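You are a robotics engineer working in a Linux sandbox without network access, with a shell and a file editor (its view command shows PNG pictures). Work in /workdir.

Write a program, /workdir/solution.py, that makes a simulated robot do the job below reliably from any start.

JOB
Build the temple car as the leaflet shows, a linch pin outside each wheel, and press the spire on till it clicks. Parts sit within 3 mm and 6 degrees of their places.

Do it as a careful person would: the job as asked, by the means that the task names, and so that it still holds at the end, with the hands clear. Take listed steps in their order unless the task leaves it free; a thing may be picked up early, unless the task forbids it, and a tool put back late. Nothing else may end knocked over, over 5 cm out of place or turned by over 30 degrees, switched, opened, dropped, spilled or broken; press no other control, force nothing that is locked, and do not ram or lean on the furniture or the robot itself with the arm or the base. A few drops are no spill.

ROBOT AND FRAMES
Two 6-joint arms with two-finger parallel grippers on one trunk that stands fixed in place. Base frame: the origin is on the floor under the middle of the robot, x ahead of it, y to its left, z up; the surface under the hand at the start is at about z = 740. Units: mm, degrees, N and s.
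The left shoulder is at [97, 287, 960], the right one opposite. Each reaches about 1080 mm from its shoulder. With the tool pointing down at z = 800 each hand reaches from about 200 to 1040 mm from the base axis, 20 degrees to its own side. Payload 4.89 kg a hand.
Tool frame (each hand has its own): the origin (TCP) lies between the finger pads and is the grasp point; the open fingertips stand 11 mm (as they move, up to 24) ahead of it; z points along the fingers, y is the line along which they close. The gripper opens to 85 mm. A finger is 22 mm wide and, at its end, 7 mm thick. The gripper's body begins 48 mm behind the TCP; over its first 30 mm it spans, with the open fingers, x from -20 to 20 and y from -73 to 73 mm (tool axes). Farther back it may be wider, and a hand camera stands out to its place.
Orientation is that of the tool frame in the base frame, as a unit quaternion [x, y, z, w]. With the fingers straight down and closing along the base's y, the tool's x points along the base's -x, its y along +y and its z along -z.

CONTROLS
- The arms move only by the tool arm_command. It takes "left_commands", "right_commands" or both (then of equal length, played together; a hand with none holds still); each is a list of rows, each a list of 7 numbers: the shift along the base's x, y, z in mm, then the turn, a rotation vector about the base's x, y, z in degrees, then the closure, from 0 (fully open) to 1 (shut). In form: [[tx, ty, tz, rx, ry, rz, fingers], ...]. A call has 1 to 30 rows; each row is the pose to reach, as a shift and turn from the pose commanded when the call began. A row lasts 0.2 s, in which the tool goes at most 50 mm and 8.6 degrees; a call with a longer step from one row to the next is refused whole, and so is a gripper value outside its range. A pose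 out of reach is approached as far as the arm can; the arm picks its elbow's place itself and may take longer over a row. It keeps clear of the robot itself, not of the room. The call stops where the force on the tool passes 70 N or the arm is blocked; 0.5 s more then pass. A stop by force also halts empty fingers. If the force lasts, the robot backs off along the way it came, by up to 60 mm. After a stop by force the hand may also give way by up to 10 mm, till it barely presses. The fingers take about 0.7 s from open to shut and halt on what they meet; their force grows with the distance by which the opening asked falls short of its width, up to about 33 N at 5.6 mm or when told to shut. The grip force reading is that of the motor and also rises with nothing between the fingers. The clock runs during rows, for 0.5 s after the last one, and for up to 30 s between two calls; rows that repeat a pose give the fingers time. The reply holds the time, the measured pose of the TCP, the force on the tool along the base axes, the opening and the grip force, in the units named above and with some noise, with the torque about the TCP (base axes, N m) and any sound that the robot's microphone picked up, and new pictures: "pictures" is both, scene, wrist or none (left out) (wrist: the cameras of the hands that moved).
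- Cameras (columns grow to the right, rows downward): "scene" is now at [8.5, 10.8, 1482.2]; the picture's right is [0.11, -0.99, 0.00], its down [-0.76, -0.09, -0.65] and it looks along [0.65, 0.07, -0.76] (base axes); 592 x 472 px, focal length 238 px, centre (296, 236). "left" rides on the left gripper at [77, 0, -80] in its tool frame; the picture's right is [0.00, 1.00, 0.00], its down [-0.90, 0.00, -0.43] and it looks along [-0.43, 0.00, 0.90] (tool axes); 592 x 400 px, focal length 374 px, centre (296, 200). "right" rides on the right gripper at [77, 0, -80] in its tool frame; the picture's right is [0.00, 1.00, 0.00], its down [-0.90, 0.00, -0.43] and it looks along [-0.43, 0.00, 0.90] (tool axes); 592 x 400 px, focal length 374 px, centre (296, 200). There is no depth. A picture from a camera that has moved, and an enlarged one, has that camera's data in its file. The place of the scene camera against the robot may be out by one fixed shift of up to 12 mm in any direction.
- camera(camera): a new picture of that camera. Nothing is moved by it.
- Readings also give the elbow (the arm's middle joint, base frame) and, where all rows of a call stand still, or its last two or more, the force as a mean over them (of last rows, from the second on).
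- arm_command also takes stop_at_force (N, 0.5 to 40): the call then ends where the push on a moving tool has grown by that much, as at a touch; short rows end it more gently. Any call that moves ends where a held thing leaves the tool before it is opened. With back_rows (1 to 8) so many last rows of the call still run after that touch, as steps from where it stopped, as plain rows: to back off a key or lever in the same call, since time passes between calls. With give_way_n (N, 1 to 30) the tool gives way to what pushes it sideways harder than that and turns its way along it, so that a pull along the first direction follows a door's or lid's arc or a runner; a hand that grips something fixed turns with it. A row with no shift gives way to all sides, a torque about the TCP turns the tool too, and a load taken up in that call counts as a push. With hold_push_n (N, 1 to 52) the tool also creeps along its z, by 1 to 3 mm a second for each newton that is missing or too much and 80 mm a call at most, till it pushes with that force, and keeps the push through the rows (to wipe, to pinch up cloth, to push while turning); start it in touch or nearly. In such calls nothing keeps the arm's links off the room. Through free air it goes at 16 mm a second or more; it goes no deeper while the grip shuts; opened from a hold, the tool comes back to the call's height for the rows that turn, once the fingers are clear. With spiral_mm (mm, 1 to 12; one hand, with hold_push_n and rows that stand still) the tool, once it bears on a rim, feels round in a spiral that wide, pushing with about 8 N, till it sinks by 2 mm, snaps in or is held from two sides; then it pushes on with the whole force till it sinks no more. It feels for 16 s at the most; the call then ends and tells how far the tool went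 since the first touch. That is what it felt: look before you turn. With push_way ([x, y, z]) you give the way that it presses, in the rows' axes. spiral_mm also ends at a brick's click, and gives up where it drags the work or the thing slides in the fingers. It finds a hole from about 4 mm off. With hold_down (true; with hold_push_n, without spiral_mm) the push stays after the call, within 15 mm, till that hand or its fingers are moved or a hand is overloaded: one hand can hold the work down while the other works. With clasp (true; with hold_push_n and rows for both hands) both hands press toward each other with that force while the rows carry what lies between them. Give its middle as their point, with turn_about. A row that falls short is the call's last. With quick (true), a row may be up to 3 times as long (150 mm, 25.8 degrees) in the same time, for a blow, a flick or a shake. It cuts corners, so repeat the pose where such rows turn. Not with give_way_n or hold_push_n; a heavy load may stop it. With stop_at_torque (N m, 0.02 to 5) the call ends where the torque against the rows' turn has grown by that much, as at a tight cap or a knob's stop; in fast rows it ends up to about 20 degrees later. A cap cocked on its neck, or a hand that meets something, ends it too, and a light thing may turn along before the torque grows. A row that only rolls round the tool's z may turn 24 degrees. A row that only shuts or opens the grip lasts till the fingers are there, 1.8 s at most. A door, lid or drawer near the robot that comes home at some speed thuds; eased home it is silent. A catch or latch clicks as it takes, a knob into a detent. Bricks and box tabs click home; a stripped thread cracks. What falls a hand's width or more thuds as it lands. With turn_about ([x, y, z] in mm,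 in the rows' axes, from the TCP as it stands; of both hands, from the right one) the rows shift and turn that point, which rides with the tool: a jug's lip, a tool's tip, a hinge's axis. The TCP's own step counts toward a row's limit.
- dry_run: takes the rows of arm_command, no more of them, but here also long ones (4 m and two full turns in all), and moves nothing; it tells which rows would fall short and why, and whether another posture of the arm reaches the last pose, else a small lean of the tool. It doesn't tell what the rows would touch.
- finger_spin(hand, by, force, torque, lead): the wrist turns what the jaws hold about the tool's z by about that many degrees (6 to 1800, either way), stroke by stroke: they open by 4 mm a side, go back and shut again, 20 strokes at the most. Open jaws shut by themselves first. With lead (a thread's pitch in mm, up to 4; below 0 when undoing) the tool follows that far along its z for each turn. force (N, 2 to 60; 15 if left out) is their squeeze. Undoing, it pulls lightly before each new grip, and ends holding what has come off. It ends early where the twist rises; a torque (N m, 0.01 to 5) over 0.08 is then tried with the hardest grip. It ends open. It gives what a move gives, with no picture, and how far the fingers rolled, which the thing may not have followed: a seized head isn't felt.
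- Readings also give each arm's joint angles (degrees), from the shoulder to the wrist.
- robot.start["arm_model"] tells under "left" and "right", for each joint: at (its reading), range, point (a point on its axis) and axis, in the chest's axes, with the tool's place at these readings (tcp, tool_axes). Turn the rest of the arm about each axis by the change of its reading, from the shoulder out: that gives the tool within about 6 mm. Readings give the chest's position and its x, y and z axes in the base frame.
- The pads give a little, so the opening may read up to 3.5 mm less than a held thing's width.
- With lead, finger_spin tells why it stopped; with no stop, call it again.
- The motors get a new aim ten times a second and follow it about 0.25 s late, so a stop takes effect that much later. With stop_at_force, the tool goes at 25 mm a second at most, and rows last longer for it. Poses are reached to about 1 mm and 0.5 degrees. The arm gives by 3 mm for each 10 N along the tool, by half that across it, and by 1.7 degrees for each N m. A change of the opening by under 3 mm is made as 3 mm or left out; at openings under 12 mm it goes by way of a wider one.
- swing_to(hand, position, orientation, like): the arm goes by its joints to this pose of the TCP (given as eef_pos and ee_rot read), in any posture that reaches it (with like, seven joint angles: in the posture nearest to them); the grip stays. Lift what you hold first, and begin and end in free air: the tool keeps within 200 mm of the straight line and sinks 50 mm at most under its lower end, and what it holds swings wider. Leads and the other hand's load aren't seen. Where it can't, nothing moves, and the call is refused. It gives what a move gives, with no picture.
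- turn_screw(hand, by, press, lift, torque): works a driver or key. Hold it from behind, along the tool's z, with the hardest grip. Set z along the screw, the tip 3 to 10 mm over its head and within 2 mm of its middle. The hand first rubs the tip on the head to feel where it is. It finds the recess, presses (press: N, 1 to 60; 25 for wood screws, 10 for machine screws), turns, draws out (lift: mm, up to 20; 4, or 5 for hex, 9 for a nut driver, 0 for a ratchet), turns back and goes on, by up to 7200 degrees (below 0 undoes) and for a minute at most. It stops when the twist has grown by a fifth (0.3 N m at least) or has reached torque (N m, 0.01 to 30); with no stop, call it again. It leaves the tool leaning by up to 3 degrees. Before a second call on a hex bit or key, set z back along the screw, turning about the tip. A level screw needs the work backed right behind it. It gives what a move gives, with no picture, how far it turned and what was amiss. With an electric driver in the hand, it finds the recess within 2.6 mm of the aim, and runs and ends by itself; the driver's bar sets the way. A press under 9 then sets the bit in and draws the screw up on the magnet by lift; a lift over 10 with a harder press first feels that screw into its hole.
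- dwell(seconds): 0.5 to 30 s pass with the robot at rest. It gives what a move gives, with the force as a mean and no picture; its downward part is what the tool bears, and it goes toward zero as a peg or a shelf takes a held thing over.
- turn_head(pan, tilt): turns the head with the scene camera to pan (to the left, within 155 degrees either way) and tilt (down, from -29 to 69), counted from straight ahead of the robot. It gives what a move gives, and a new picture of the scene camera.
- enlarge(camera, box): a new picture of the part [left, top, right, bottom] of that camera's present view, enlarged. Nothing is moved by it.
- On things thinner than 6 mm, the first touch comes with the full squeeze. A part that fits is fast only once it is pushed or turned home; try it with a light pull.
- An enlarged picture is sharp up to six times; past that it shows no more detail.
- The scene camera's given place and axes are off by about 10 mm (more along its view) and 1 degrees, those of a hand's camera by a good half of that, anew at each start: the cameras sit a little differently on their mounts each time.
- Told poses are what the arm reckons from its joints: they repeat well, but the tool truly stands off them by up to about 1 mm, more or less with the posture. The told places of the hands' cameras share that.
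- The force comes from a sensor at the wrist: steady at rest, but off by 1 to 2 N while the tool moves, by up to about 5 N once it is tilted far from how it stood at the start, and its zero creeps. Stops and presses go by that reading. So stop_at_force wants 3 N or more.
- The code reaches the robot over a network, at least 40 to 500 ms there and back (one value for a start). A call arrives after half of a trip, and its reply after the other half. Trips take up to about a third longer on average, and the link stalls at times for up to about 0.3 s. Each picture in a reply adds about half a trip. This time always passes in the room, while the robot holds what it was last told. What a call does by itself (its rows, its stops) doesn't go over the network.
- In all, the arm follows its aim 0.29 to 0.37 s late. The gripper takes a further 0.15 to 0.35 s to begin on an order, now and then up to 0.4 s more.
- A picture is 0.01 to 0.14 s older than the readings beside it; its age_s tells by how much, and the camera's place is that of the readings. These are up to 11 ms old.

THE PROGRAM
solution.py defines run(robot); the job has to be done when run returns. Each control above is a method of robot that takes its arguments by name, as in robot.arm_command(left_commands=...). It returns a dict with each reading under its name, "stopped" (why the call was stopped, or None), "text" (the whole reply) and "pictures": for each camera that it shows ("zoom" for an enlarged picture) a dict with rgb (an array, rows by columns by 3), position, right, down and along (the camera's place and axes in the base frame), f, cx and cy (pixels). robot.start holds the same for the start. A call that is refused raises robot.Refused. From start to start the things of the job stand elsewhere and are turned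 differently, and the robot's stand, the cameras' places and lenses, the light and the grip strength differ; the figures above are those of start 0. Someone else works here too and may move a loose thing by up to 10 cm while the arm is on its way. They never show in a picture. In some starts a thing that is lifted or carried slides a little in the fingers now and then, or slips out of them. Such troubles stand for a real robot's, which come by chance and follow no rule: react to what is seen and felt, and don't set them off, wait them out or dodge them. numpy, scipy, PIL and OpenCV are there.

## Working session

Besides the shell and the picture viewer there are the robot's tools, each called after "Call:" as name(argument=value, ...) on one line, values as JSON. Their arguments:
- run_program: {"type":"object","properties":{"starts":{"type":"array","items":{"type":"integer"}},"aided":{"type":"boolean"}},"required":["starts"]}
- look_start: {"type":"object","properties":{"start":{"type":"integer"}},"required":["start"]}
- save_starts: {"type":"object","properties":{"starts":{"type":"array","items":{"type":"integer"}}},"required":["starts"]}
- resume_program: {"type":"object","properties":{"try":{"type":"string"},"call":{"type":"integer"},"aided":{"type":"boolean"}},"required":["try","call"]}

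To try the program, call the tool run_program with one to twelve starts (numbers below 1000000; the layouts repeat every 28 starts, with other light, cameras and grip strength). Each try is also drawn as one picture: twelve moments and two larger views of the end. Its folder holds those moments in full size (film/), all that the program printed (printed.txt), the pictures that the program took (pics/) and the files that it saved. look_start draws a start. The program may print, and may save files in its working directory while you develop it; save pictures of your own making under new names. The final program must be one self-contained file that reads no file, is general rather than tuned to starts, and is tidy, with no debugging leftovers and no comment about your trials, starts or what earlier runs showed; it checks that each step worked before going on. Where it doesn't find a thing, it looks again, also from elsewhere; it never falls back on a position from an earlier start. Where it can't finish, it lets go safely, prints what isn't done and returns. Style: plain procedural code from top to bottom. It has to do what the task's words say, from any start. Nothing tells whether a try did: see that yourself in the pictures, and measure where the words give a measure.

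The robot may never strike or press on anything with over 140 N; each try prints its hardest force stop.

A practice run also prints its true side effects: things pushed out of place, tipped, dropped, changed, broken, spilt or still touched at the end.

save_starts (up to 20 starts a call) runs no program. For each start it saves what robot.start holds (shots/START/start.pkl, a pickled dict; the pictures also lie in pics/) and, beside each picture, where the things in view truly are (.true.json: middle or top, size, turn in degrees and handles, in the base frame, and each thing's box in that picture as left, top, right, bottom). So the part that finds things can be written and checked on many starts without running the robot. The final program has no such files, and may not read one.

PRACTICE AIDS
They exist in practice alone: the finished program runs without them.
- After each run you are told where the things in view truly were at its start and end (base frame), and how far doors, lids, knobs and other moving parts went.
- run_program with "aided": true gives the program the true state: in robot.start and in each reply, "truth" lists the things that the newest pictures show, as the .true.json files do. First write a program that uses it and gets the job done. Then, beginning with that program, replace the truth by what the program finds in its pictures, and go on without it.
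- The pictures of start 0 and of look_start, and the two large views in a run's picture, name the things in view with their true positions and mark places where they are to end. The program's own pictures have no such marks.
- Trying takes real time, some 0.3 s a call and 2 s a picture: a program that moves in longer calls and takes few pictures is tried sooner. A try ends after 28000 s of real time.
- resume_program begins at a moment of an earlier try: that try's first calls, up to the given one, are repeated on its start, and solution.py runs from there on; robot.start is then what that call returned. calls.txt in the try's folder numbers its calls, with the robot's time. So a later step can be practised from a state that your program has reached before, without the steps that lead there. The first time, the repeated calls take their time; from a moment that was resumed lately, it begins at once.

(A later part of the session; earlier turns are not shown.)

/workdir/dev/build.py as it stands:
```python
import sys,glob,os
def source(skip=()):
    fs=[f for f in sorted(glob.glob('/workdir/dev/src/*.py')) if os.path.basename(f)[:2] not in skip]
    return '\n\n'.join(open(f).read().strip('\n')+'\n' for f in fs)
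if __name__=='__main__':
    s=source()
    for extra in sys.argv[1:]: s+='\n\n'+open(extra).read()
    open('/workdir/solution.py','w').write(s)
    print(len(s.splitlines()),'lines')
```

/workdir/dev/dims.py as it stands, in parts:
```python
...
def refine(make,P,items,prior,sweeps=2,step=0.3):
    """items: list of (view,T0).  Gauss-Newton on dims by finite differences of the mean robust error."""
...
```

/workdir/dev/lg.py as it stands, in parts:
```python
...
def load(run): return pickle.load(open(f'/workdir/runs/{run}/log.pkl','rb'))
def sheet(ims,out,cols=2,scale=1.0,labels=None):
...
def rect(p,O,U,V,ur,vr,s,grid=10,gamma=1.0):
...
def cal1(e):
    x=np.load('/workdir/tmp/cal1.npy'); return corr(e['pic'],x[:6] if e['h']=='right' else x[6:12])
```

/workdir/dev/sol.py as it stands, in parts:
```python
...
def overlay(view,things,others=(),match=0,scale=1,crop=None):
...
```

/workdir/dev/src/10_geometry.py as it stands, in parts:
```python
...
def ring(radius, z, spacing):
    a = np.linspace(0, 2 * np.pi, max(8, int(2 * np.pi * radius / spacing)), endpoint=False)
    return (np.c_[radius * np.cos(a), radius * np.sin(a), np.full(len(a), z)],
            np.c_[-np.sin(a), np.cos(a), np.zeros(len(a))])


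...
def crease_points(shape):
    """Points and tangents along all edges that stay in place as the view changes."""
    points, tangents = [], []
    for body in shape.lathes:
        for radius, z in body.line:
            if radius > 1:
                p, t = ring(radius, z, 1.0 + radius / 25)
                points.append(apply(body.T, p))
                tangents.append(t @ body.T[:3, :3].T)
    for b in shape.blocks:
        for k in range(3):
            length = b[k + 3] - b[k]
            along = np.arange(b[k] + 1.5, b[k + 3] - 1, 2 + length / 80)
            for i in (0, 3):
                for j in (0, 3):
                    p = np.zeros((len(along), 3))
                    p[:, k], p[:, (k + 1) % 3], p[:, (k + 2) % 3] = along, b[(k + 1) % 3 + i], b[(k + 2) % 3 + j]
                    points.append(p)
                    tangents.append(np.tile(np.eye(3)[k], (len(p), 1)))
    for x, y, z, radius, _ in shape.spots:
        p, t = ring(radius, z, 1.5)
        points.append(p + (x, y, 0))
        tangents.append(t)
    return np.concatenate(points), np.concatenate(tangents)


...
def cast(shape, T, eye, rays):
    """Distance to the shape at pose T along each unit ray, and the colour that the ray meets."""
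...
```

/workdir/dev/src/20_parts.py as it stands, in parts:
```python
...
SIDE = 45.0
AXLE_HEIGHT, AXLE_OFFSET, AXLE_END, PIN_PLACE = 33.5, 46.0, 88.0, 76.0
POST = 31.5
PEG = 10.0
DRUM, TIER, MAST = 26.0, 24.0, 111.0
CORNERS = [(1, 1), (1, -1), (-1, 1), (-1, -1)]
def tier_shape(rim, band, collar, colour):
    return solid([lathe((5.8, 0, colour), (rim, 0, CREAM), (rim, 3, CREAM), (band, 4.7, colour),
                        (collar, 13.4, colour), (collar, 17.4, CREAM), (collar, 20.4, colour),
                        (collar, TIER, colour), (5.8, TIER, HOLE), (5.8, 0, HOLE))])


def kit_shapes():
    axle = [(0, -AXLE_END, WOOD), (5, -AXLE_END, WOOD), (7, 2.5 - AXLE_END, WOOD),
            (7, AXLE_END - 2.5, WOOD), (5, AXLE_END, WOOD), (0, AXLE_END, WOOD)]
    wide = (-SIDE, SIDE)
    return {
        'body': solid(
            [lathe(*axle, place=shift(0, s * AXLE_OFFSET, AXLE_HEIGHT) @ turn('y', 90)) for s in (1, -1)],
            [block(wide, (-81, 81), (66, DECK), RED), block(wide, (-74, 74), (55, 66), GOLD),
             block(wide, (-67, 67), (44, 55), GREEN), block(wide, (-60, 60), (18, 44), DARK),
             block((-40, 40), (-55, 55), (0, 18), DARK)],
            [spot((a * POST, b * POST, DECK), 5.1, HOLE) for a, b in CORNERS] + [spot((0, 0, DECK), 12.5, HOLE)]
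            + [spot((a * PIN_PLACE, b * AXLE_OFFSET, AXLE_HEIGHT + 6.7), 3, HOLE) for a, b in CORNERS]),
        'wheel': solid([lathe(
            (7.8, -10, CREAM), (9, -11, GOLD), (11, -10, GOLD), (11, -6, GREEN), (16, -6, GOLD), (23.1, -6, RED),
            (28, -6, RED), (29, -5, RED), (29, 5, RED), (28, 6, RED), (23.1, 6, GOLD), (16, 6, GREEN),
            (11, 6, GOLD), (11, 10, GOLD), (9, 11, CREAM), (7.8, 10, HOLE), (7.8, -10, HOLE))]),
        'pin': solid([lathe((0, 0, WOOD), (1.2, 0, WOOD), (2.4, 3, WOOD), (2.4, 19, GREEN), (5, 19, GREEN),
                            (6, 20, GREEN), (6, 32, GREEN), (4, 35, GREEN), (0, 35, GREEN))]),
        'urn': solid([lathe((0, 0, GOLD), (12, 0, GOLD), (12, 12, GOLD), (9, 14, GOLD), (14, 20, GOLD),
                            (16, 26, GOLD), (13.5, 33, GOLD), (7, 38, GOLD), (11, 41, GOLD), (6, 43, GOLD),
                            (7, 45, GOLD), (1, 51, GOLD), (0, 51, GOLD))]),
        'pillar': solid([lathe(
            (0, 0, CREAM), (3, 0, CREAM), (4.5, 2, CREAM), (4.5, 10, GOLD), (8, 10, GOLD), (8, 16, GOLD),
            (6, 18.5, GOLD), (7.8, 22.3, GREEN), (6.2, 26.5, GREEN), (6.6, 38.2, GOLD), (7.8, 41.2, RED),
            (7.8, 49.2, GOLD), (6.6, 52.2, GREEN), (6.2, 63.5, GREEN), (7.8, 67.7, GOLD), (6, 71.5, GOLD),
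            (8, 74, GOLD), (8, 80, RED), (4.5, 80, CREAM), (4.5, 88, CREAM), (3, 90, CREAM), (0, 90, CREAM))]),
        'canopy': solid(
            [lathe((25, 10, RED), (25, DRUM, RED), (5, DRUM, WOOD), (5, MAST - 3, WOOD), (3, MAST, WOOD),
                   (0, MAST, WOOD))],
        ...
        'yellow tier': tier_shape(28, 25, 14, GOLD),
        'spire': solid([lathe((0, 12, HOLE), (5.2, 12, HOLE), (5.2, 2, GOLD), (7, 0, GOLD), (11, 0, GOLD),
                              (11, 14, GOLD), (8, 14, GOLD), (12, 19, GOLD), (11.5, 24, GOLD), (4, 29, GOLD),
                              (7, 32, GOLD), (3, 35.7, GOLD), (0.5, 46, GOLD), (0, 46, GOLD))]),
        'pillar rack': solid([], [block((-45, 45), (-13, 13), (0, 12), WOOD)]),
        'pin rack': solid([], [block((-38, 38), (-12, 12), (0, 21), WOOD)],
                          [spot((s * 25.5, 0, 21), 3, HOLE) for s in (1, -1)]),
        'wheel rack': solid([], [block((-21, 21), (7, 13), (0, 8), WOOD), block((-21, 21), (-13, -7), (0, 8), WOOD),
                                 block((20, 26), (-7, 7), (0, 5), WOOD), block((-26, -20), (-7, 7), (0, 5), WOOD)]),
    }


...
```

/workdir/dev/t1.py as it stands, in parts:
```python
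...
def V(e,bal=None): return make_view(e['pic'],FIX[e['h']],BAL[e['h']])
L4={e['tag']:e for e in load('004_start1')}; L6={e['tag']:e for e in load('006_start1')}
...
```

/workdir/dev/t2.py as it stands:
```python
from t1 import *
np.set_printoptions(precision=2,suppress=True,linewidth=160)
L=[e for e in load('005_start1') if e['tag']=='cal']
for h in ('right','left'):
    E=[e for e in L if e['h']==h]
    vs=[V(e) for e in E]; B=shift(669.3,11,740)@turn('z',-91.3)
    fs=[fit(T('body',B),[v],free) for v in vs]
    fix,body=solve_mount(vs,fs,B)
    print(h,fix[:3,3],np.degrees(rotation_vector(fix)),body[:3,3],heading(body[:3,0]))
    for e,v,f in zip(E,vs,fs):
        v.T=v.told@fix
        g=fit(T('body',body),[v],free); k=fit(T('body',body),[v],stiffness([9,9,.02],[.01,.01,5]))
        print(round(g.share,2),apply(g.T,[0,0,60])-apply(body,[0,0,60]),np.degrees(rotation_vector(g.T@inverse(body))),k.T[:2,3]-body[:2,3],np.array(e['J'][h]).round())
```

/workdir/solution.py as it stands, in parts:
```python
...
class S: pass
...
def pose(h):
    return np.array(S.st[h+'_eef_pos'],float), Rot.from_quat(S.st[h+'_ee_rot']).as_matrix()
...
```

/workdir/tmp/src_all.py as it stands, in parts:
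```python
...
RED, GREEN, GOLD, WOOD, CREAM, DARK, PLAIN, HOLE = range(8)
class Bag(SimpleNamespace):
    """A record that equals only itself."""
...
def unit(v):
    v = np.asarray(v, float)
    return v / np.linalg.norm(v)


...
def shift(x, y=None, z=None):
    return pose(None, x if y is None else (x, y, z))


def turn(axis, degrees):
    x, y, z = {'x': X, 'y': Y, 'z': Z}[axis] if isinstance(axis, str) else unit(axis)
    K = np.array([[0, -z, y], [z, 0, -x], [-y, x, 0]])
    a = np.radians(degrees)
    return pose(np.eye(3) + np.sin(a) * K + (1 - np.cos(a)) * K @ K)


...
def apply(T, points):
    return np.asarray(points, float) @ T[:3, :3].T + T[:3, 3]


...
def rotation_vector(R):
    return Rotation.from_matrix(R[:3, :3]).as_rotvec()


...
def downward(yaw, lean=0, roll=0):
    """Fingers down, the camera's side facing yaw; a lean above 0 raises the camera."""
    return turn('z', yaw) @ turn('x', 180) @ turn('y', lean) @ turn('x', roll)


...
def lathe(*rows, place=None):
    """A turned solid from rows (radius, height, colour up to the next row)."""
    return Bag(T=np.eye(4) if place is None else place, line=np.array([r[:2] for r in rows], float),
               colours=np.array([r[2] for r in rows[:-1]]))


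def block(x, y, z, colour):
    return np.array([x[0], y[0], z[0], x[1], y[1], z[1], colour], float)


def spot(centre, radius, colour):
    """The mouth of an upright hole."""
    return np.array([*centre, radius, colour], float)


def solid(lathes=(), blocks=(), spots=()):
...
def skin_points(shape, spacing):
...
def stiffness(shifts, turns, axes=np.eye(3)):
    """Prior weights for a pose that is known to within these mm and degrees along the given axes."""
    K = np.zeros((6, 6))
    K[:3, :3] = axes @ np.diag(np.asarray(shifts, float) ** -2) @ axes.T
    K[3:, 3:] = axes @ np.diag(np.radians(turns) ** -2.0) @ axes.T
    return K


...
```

View /workdir/tmp/a.png

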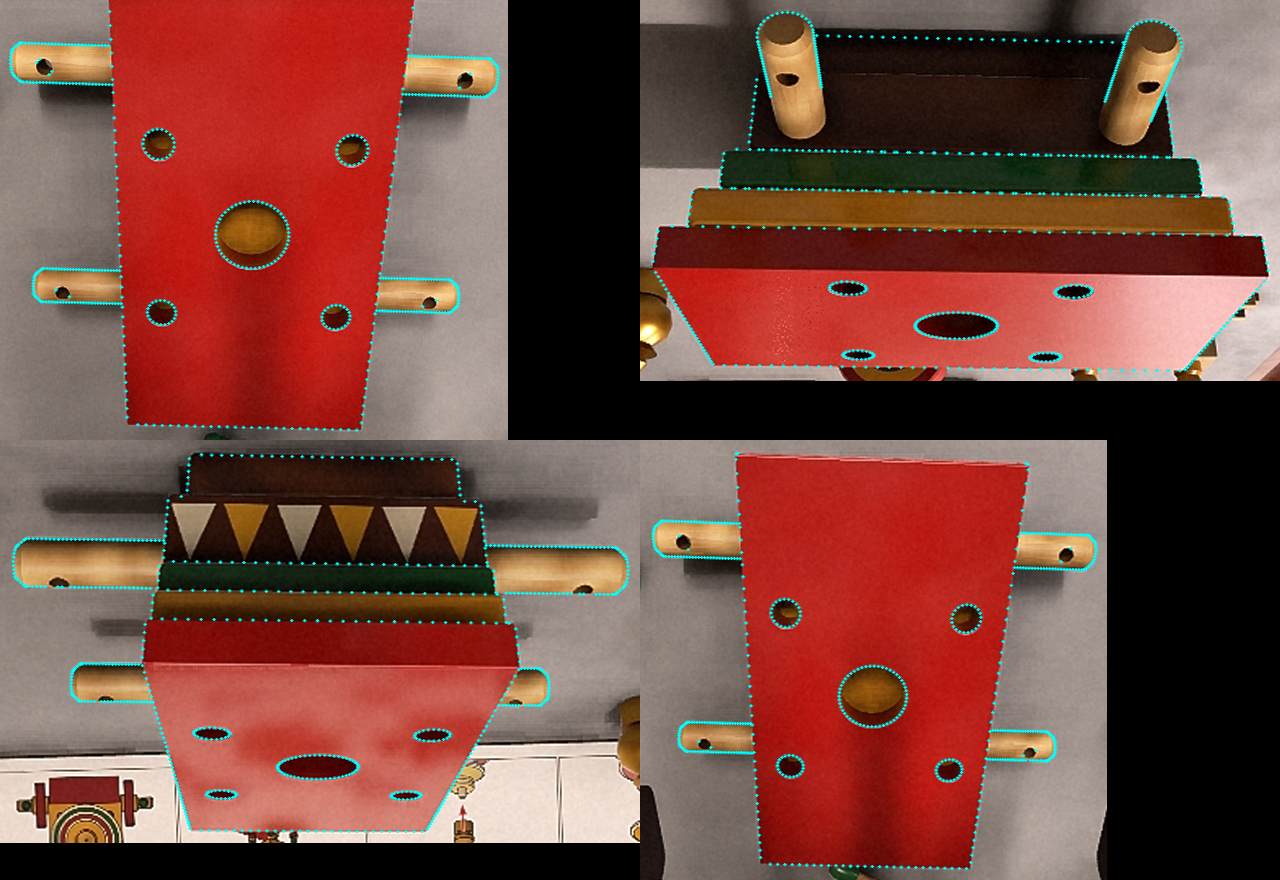

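```bash
cd /workdir/dev; python3 - <<'EOF'
s=open('src/20_parts.py').read()
s=s.replace("33.5, 46.0, 88.0, 76.0","32.3, 46.0, 88.0, 75.6").replace("POST = 31.5","POST = 31.0").replace("(55, 66), GOLD","(54.5, 66), GOLD").replace("(44, 55), GREEN","(42.5, 54.5), GREEN").replace("(18, 44), DARK","(18, 42.5), DARK").replace("DECK), 5.1,","DECK), 5,")
open('src/20_parts.py','w').write(s)
s=open('src/10_geometry.py').read()
s=s.replace('''        p, t = ring(radius, z, 1.5)
        points.append(p + (x, y, 0))
        tangents.append(t)
''','''        p, t = ring(radius, z, 1.2)
        eye = np.array([x, y, z + 1e4])
        rays = p + (x, y, 0) - eye
        rays /= np.linalg.norm(rays, axis=1, keepdims=True)
        points.append(eye + cast(shape, np.eye(4), eye, rays)[0][:, None] * rays)
        tangents.append(t)
''')
open('src/10_geometry.py','w').write(s)
EOF
python3 t2.py | cut -c1-75
```

```text
right [-3.46  4.96  6.65] [ 0.1   0.28 -0.05] [668.55  10.9  741.41] -91.81
0.99 [ 0.01  0.01 -0.12] [ 0.04 -0.15 -0.  ] [0.03 0.01] [ 26.  36.   0.  7
0.96 [ 0.05 -0.07 -0.61] [ 0.12 -0.25  0.06] [ 0.03 -0.09] [23. 44.  0. 44.
0.93 [-0.17  0.07  0.15] [ 0.02  0.03 -0.  ] [-0.06  0.08] [ 31.  28.   0. 
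0.99 [-0.21 -0.09  0.29] [-0.1 -0.2 -0. ] [-0.12 -0.05] [ 27.  43.   0.  60
0.95 [0.05 0.07 0.1 ] [-0.02 -0.16 -0.01] [0.1  0.08] [  28.   37.    0.   
0.99 [-0.06 -0.09 -0.11] [-0.04 -0.18 -0.01] [-0.03 -0.11] [ 35.  33.   0. 
0.96 [0.22 0.16 0.01] [-0.1  -0.16 -0.05] [0.26 0.14] [ 14.  32.   0.  79. 
1.0 [-0.15  0.1   0.3 ] [ 0.09 -0.17  0.02] [-0.07  0.06] [ 22.  37.   0.  
0.94 [-0.15 -0.06  0.09] [ 0.01 -0.13  0.  ] [-0.11 -0.07] [ 24.  34.   0. 
0.95 [-0.07 -0.14 -0.33] [ 0.17 -0.08  0.02] [-0.15  0.02] [ 35.  45.   0. 
left [ 1.16 -0.79  2.12] [ 0.14 -0.72  0.16] [669.88  10.86 739.24] -92.012
0.99 [ 0.06 -0.06  0.11] [ 0.08 -0.17  0.  ] [ 0.16 -0.05] [ 24.  34.   0. 
0.95 [ 0.1  -0.23 -0.41] [ 0.04 -0.35  0.03] [ 0.09 -0.24] [22. 41.  0. 48.
0.93 [-0.19  0.09  0.23] [ 0.12 -0.02  0.02] [0.01 0.11] [ 29.  27.   0. 10
1.0 [-0.21  0.16  0.03] [ 0.07 -0.17  0.05] [-0.15  0.16] [ 26.  41.   0.  
0.95 [0.09 0.07 0.03] [ 0.07 -0.1  -0.  ] [0.13 0.07] [  26.   35.    0.   
0.95 [-0.12 -0.16 -0.17] [ 0.05 -0.11 -0.  ] [-0.06 -0.11] [ 18.  55.   0. 
0.97 [-0.01  0.12 -0.15] [-0.12 -0.1  -0.04] [-0.02  0.05] [ 31.  54.   0. 
1.0 [-0.14  0.14  0.28] [-0.13 -0.2   0.  ] [-0.05  0.18] [ 20.  35.   0.  
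0.94 [-0.08 -0.18  0.12] [-0.01 -0.13  0.  ] [-0.05 -0.16] [ 22.  32.   0. 
0.94 [ 0.02  0.07 -0.17] [-0.38 -0.07 -0.08] [-0.    0.06] [ 34.  42.   0. 
```

```bash
cd /workdir/dev; sed -i 's/^FIX=.*/FIX={"right":shift(-3.46,4.96+0.5,6.65+1.1)@rotation(np.radians([0.1,0.28,-0.05])),"left":shift(1.16,-0.79-0.3,2.12-0.6)@rotation(np.radians([0.14,-0.72,0.16]))}/' t1.py; cat > dims2.py <<'EOF'
from dims import *
tight=stiffness([3,3,.15],[.2,.2,9])
def tier(col):
    return lambda P: solid([lathe((P['hole'],0,col),(P['rim'],0,CREAM),(P['rim'],P['z0'],CREAM),(P['band'],P['z1'],col),(P['col'],P['_z2'],col),(P['col'],P['z3'],CREAM),(P['col'],P['z4'],col),(P['col'],P['_H'],col),(P['hole'],P['_H'],HOLE),(P['hole'],0,HOLE))])
def held(e,name,Tl):
    o=e['h'] if e['tag'].endswith('own') else ('left' if e['h']=='right' else 'right'); t,R=e['poses'][o]
    return (V(e),shift(t)@Tl)
ims=[]
def go(make,P,items,prior,sw=3,step=0.25):
    Ts=refine(make,P,items,prior,sw,step)
    for v,T_ in Ts[:2]: ims.append(overlay(v,[Bag(shape=make(P),T=T_)],crop=(420,330)))
for tag,col,xy,P in [('green',GREEN,(611,-427),dict(rim=46,band=42,col=26)),('yellow',GOLD,(847,-366),dict(rim=28,band=25,col=14)),('red',RED,(554,479),dict(rim=37,band=33.5,col=20))]:
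    P.update(hole=5.8,z0=3,z1=4.7,_z2=13.4,z3=17.4,z4=20.4,_H=24)
    it=[(V(L4[tag+'z']),shift(*xy,740))]
    go(tier(col),P,it,tight,2)
pin=lambda P: solid([lathe((0,0,WOOD),(P['r0'],0,WOOD),(P['r'],P['z0'],WOOD),(P['r'],P['z1'],GREEN),(P['R']-1,P['z1'],GREEN),(P['R'],P['z1']+1,GREEN),(P['R'],P['z2'],GREEN),(P['r3'],P['L'],GREEN),(0,P['L'],GREEN))])
go(pin,dict(r0=1.2,r=2.4,z0=3,z1=19,R=6,z2=32,r3=4,L=35),[(V(L4['pinz']),shift(630.4,-108.4,746)@turn('z',21)@turn('y',90)@shift(0,0,-17.5))],stiffness([3,3,.15],[.5,.5,9]),2,0.15)
can=lambda P: solid([lathe((P['rd'],P['t'],RED),(P['rd'],P['zd'],RED),(P['r'],P['zd'],WOOD),(P['r'],P['H']-3,WOOD),(P['r2'],P['H'],WOOD),(0,P['H'],WOOD))],[block((-P['a'],P['a']),(-P['a'],P['a']),(0,P['t']),GOLD)],[spot((a*P['post'],b*P['post'],P['t']),P['rh'],HOLE) for a,b in CORNERS])
C=shift(802,410,740)@turn('z',-88)
go(can,dict(rd=25,t=10,zd=26,r=5,H=111,r2=3,a=47,post=31,rh=5.6),[(V(L4['canopyz']),C),(V(L4['canopy2z']),C),(V(L6['canopy_own']),C)],stiffness([3,3,.3],[.2,.2,9]),2,0.4)
wh=lambda P: solid([lathe((P['b'],-10,CREAM),(9,-P['h'],GOLD),(P['hub'],1-P['h'],GOLD),(P['hub'],-P['t'],GREEN),(P['g'],-P['t'],GOLD),(P['y'],-P['t'],RED),(P['R']-1,-P['t'],RED),(P['R'],1-P['t'],RED),(P['R'],P['t']-1,RED),(P['R']-1,P['t'],RED),(P['y'],P['t'],GOLD),(P['g'],P['t'],GREEN),(P['hub'],P['t'],GOLD),(P['hub'],P['h']-1,GOLD),(9,P['h'],CREAM),(P['b'],10,HOLE),(P['b'],-10,HOLE))])
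W=shift(539,-131,768.7)@turn('z',-118)@turn('y',90)
go(wh,dict(b=7.8,h=11,hub=11,t=6,g=16,y=23.1,R=29),[(V(L6['wheel_own']),W),(V(L4['wheel2z']),W),(V(L4['wheelz']),W)],stiffness([3,3,.2],[1,1,9]),2,0.2)
sheet(ims,'../tmp/a.png',3)
v=V(L6['leaf']); v2=V(L4['urnz'])
from lg import rect,cal1
a=rect(cal1(L6['leaf']),[816,132,755],[0,-1,0],[1,0,0],(-30,30),(-20,20),12,5)
cv2.imwrite('../tmp/b.png',a[:,:,::-1])
EOF
time python3 dims2.py
```

```text
0.1353 {'rim': 46.12, 'band': 42.09, 'col': 26.25, 'hole': 5.75, 'z0': 3.15, 'z1': 4.6, '_z2': 13.4, 'z3': 17.27, 'z4': 20.15, '_H': 24}
0.0884 {'rim': 46.37, 'band': 42.35, 'col': 26.33, 'hole': 5.8, 'z0': 2.92, 'z1': 4.49, '_z2': 13.4, 'z3': 17.05, 'z4': 20.14, '_H': 24}
[array([ 610.2 , -424.54,  740.07])]
0.0896 {'rim': 27.98, 'band': 25.25, 'col': 14.33, 'hole': 6.05, 'z0': 3.18, 'z1': 4.41, '_z2': 13.4, 'z3': 17.41, 'z4': 20.48, '_H': 24}
0.0923 {'rim': 27.98, 'band': 25.33, 'col': 14.27, 'hole': 5.55, 'z0': 2.68, 'z1': 4.91, '_z2': 13.4, 'z3': 17.66, 'z4': 20.55, '_H': 24}
[array([ 847.97, -366.47,  740.23])]
0.0506 {'rim': 36.9, 'band': 33.46, 'col': 20.1, 'hole': 5.68, 'z0': 3.5, 'z1': 4.68, '_z2': 13.4, 'z3': 17.16, 'z4': 20.31, '_H': 24}
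0.0389 {'rim': 36.79, 'band': 33.48, 'col': 20.08, 'hole': 5.71, 'z0': 3.37, 'z1': 4.64, '_z2': 13.4, 'z3': 17.18, 'z4': 20.29, '_H': 24}
[array([554.55, 479.81, 740.  ])]
0.0268 {'r0': 1.22, 'r': 2.35, 'z0': 2.85, 'z1': 18.91, 'R': 5.84, 'z2': 32.03, 'r3': 4.15, 'L': 35.03}
0.0224 {'r0': 1.25, 'r': 2.34, 'z0': 2.81, 'z1': 18.97, 'R': 5.88, 'z2': 32.13, 'r3': 4.11, 'L': 35.06}
[array([ 614.54, -114.67,  746.02])]
0.0542 {'rd': 24.99, 't': 9.79, 'zd': 26.09, 'r': 5.0, 'H': 110.2, 'r2': 2.85, 'a': 46.94, 'post': 31.07, 'rh': 5.57}
0.0513 {'rd': 24.94, 't': 9.79, 'zd': 26.04, 'r': 5.01, 'H': 109.85, 'r2': 2.97, 'a': 46.93, 'post': 31.07, 'rh': 5.56}
[array([802.39, 409.79, 740.79]), array([802.93, 409.73, 741.4 ]), array([802.53, 409.76, 741.35])]
0.0786 {'b': 7.5, 'h': 11.03, 'hub': 10.99, 't': 6.05, 'g': 16.0, 'y': 23.06, 'R': 28.97}
0.0768 {'b': 7.43, 'h': 11.04, 'hub': 10.98, 't': 6.06, 'g': 15.98, 'y': 23.03, 'R': 28.94}
[array([ 539.02, -130.62,  769.16]), array([ 539.44, -131.3 ,  768.63]), array([ 541.19, -133.09,  768.83])]
real	0m9.335s
user	0m9.329s
sys	0m0.168s
```

View /workdir/tmp/a.png

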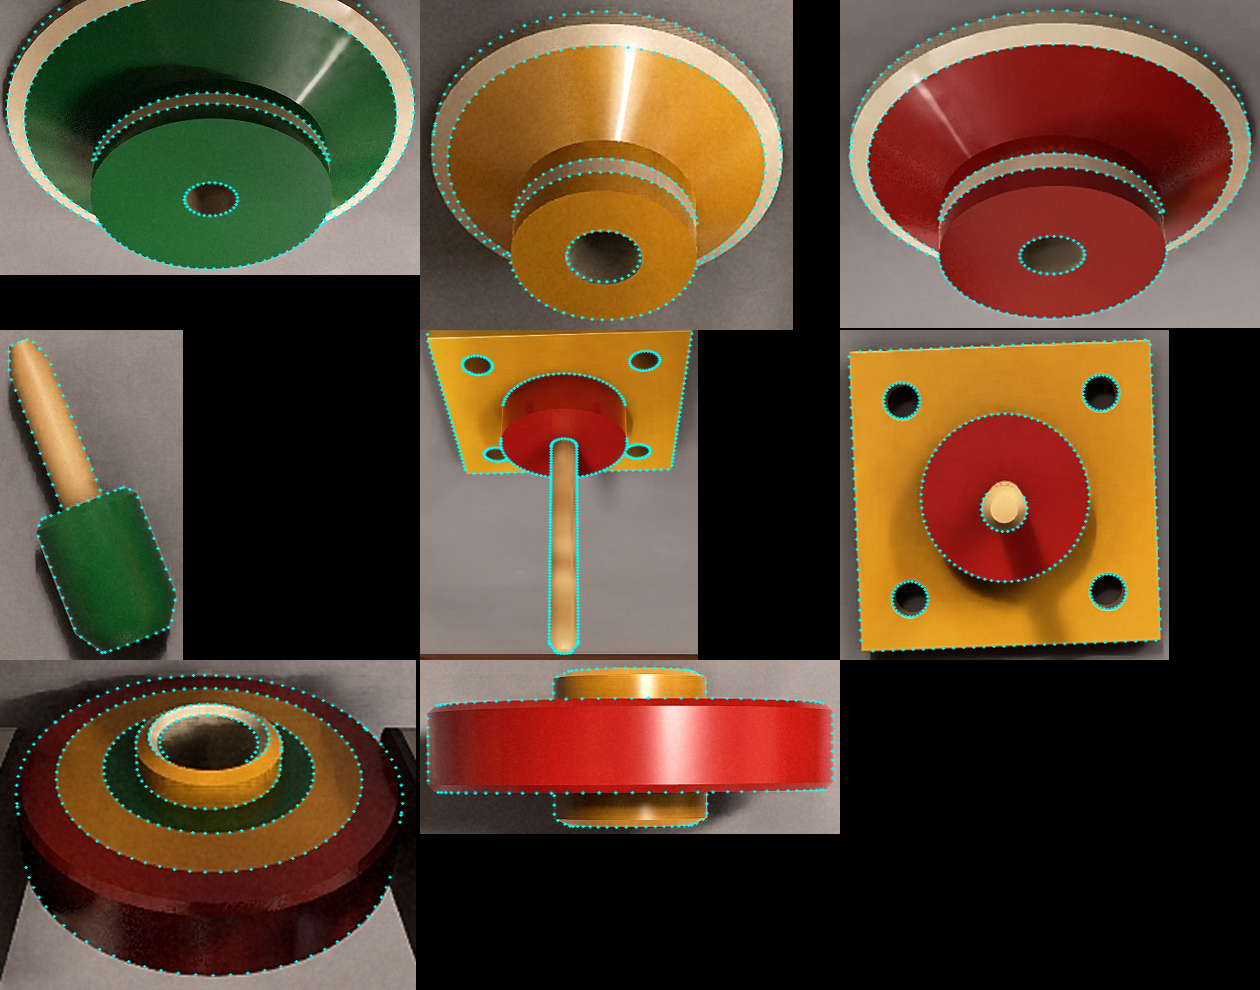

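View /workdir/tmp/b.png

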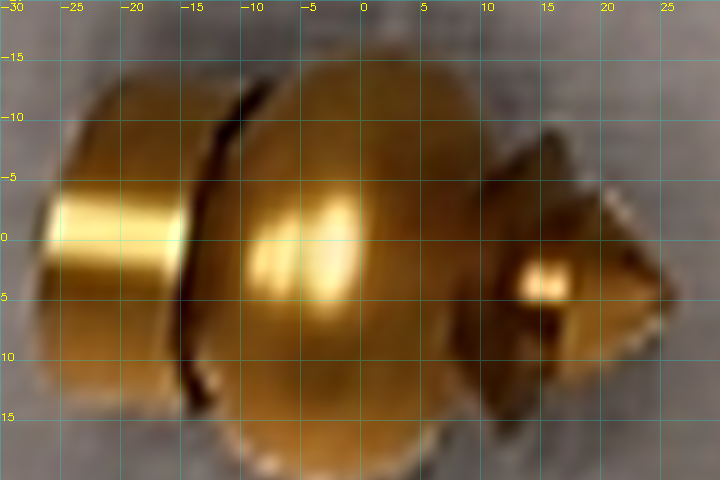

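```bash
cd /workdir/dev
python3 - <<'EOF'
s=open('src/20_parts.py').read()
s=s.replace("DRUM, TIER, MAST = 26.0, 24.0, 111.0","DRUM, TIER, MAST = 26.0, 24.0, 110.3").replace("(7.8, -10, CREAM)","(7.6, -10, CREAM)").replace("(7.8, 10, HOLE), (7.8, -10, HOLE)","(7.6, 10, HOLE), (7.6, -10, HOLE)").replace("23.1","23").replace("(2.4, 3, WOOD), (2.4, 19","(2.35, 3, WOOD), (2.35, 19").replace("(6, 20, GREEN), (6, 32, GREEN)","(5.9, 20, GREEN), (5.9, 32, GREEN)").replace("(collar, 17.4, CREAM), (collar, 20.4","(collar, 17.2, CREAM), (collar, 20.3").replace("(band, 4.7","(band, 4.6")
s=s.replace('''(12, 12, GOLD), (9, 14, GOLD), (14, 20, GOLD),
                            (16, 26, GOLD), (13.5, 33, GOLD), (7, 38, GOLD), (11, 41, GOLD), (6, 43, GOLD),
                            (7, 45, GOLD), (1, 51, GOLD), (0, 51, GOLD))''','''(12, 12, GOLD), (10, 13, GOLD), (13.5, 17, GOLD),
                            (16, 24, GOLD), (14, 31, GOLD), (7, 36, GOLD), (11, 39, GOLD), (6, 41, GOLD),
                            (7, 44, GOLD), (1, 51, GOLD), (0, 51, GOLD))''')
s=s.replace('''block((-26, -20), (-7, 7), (0, 5), WOOD)]),
''','''block((-26, -20), (-7, 7), (0, 5), WOOD)]),
        'leaflet': solid([], [block((0, 3), (-215, 215), (0, 325), CREAM)]),
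''')
open('src/20_parts.py','w').write(s)
EOF
cat > src/40_arms.py <<'EOF'
# ---------------------------------------------------------------- the arms' reach and the room that they take

HANDS = ('left', 'right')
SHOULDER = np.array([60.0, 420.0, 960.0])
UPPER_ARM, FOREARM, WRIST_OFFSET, WRIST_LINK, TOOL_LENGTH = 425.0, 392.2, 133.5, 100.0, 242.0
JOINT_LOW = np.array([-120, -70, 14, -20, 25, -169])
JOINT_HIGH = np.array([120, 100, 155, 205, 155, 169])
MIRROR = np.diag([1.0, -1.0, 1.0, 1.0])
FULL_OPENING = 85.2
CAMERA = pose(np.array([[0, 1, 0], [-0.903, 0, -0.43], [-0.43, 0, 0.903]]).T, (77, 0, -80))


def other(hand):
    return 'right' if hand == 'left' else 'left'


def side(hand):
    return 1 if hand == 'left' else -1


def solve_arm(hand, T):
    """Joint angles and the points from elbow to wrist for a tool pose, or None out of reach."""
    if hand == 'right':
        T = MIRROR @ T @ MIRROR
    x, z = T[:3, 0], T[:3, 2]
    wrist = T[:3, 3] - TOOL_LENGTH * z - SHOULDER
    radius = np.hypot(wrist[0], wrist[1])
    if radius < 2 * WRIST_OFFSET:
        return None
    bearing = np.arctan2(wrist[1], wrist[0]) + np.arcsin(WRIST_OFFSET / radius)
    out, across = np.array([np.cos(bearing), np.sin(bearing), 0]), np.array([-np.sin(bearing), np.cos(bearing), 0])
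    if abs(z @ across) > 0.99:
        return None
    link = unit(np.array([-z[2] * across[1], z[2] * across[0], z[0] * across[1] - z[1] * across[0]]))
    knee = wrist - WRIST_LINK * link
    far, high = knee @ out, knee[2]
    cosine = (far ** 2 + high ** 2 - UPPER_ARM ** 2 - FOREARM ** 2) / (2 * UPPER_ARM * FOREARM)
    if abs(cosine) > 1:
        return None
    bend = np.arccos(cosine)
    lift = np.arctan2(far, high) - np.arctan2(FOREARM * np.sin(bend), UPPER_ARM + FOREARM * cosine)
    joints = np.degrees([-bearing, lift, bend, lift + bend + np.pi / 2 - np.arctan2(link @ out, link[2]),
                         np.pi / 2 + np.arcsin(z @ across), np.arctan2(-link @ T[:3, 1], -link @ x)])
    elbow = UPPER_ARM * (np.sin(lift) * out + np.cos(lift) * Z)
    points = SHOULDER + np.array([elbow, knee + WRIST_OFFSET * across, knee, wrist, wrist + 70 * z])
    return Bag(joints=joints, points=points * (1, side(hand), 1))


def reaches(hand, T, spare=0):
    arm = solve_arm(hand, T)
    return arm is not None and (arm.joints > JOINT_LOW + spare).all() and (arm.joints < JOINT_HIGH - spare).all()


def tool_axes(hand, joints):
    """The tool's orientation at these joint angles."""
    q = joints
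    T = turn('z', -q[0]) @ turn('y', q[1] + q[2] - q[3]) @ turn('x', q[4] - 90) @ turn('z', q[5]) @ downward(180)
    return (T if hand == 'left' else MIRROR @ T @ MIRROR)[:3, :3]


def fingertip(width):
    """How far the fingertips stand ahead of the TCP at an opening."""
    return float(np.interp(width, [0, 12, 30, 42, 57, 72, 85], [24, 24.4, 23.7, 22.3, 19.6, 15.7, 11.2]))


def finger_blocks(width, opening=None):
    """The fingers in tool axes, over their whole stroke from `width` to `opening`."""
    inner, outer = width / 2, (opening or width) / 2
    front, back = fingertip(width), fingertip(opening or width)
    blocks = []
    for s in (1, -1):
        blocks += [block((-11, 11), sorted((s * inner, s * (outer + 7))), (back - 38, front), DARK),
                   block((-8, 8), sorted((s * (inner + 6), s * (outer + 13.5))), (back - 45, front - 6), DARK),
                   block((-14.5, 14.5), sorted((s * inner, s * (outer + 14))), (back - 59, front - 38), DARK),
                   block((-13, 13), sorted((s * inner, s * (outer + 33))), (back - 59, front - 44), DARK)]
    return np.array(blocks)


def hand_blocks(width, opening=None):
    linkage = 67 + (opening or width) / 9
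    return np.r_[finger_blocks(width, opening), [
        block((-20, 20), (-linkage, linkage), (-100, -48), DARK),
        block((-20, 20), (6, linkage), (-48, fingertip(width) - 58), DARK),
        block((-20, 20), (-linkage, -6), (-48, fingertip(width) - 58), DARK),
        block((-39, 39), (-39, 39), (-200, -98), DARK),
        block((-58, -30), (-20, 20), (-126, -83), DARK),
        block((38, 100), (-19, 19), (-130, -81), DARK)]]


def block_corners(blocks):
    return blocks[:, [[i, j, k] for i in (0, 3) for j in (1, 4) for k in (2, 5)]].reshape(-1, 3)


def block_gap(blocks, points):
    """The least distance between blocks and points in the same axes."""
    low, high = blocks[:, :3].min(0) - 40, blocks[:, 3:6].max(0) + 40
    p = points[((points > low) & (points < high)).all(1)][:, None]
    if not len(p):
        return 40.0
    d = np.maximum(np.maximum(blocks[:, :3] - p, p - blocks[:, 3:6]), 0)
    return min(40.0, float(np.sqrt(np.einsum('ijk,ijk->ij', d, d).min())))


def arm_gap(hand, T, points):
    """The least distance of forearm and wrist from the table and from points."""
    arm = solve_arm(hand, T)
    if arm is None:
        return -100.0
    gap = arm.points[:, 2].min() - S.table.z
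    points = points[points[:, 2] > arm.points[:, 2].min() - 110]
    for a, b in zip(arm.points[:-1], arm.points[1:]):
        if len(points):
            s = np.clip((points - a) @ (b - a) / ((b - a) @ (b - a)), 0, 1)
            gap = min(gap, np.linalg.norm(points - a - s[:, None] * (b - a), axis=1).min())
    return gap - 62


def cloud(things, near=None, within=330):
    """Surface points of the things, as far as they lie near a place."""
    points = np.concatenate([apply(t.T, t.shape.skin) for t in things] + [np.zeros((0, 3))])
    return points if near is None else points[np.linalg.norm(points - near, axis=1) < within]


def hand_cloud(hand, T, width):
    """Points on a hand and its wrist, as an obstacle for the other one."""
    points = apply(T, skin_points(Bag(lathes=[], blocks=hand_blocks(width)), 4))
    joints = solve_arm(hand, T).points
    ball = np.array([(i, j, k) for i in (-1, 0, 1) for j in (-1, 0, 1) for k in (-1, 0, 1) if i or j or k], float)
    ball *= 45 / np.linalg.norm(ball, axis=1, keepdims=True)
    along = np.concatenate([np.linspace(a, b, 8) for a, b in zip(joints[:-1], joints[1:])])
    return np.r_[points, (along[:, None] + ball).reshape(-1, 3)]


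def thinned(points, cell=7.0):
    keys = np.floor(points / cell).astype(np.int64) @ np.array([1, 1 << 12, 1 << 24])
    return points[np.unique(keys, return_index=True)[1]]
EOF
cat > t3.py <<'EOF'
from sol import *
np.set_printoptions(precision=1,suppress=True,linewidth=160)
w=0
for e in load('005_start1')+load('006_start1'):
    for h in HANDS:
        t,R=e['poses'][h]; a=solve_arm(h,pose(R,t)); J=np.delete(e['J'][h],2)
        if a is None: print('none',J); continue
        d=np.abs(a.joints-J).max(); r=np.degrees(np.linalg.norm(rotation_vector(tool_axes(h,J)@R.T)))
        if d>1.5 or r>0.6: print(h,a.joints,J,r)
print('ok')
EOF
python3 t3.py
```

```text
ok
```

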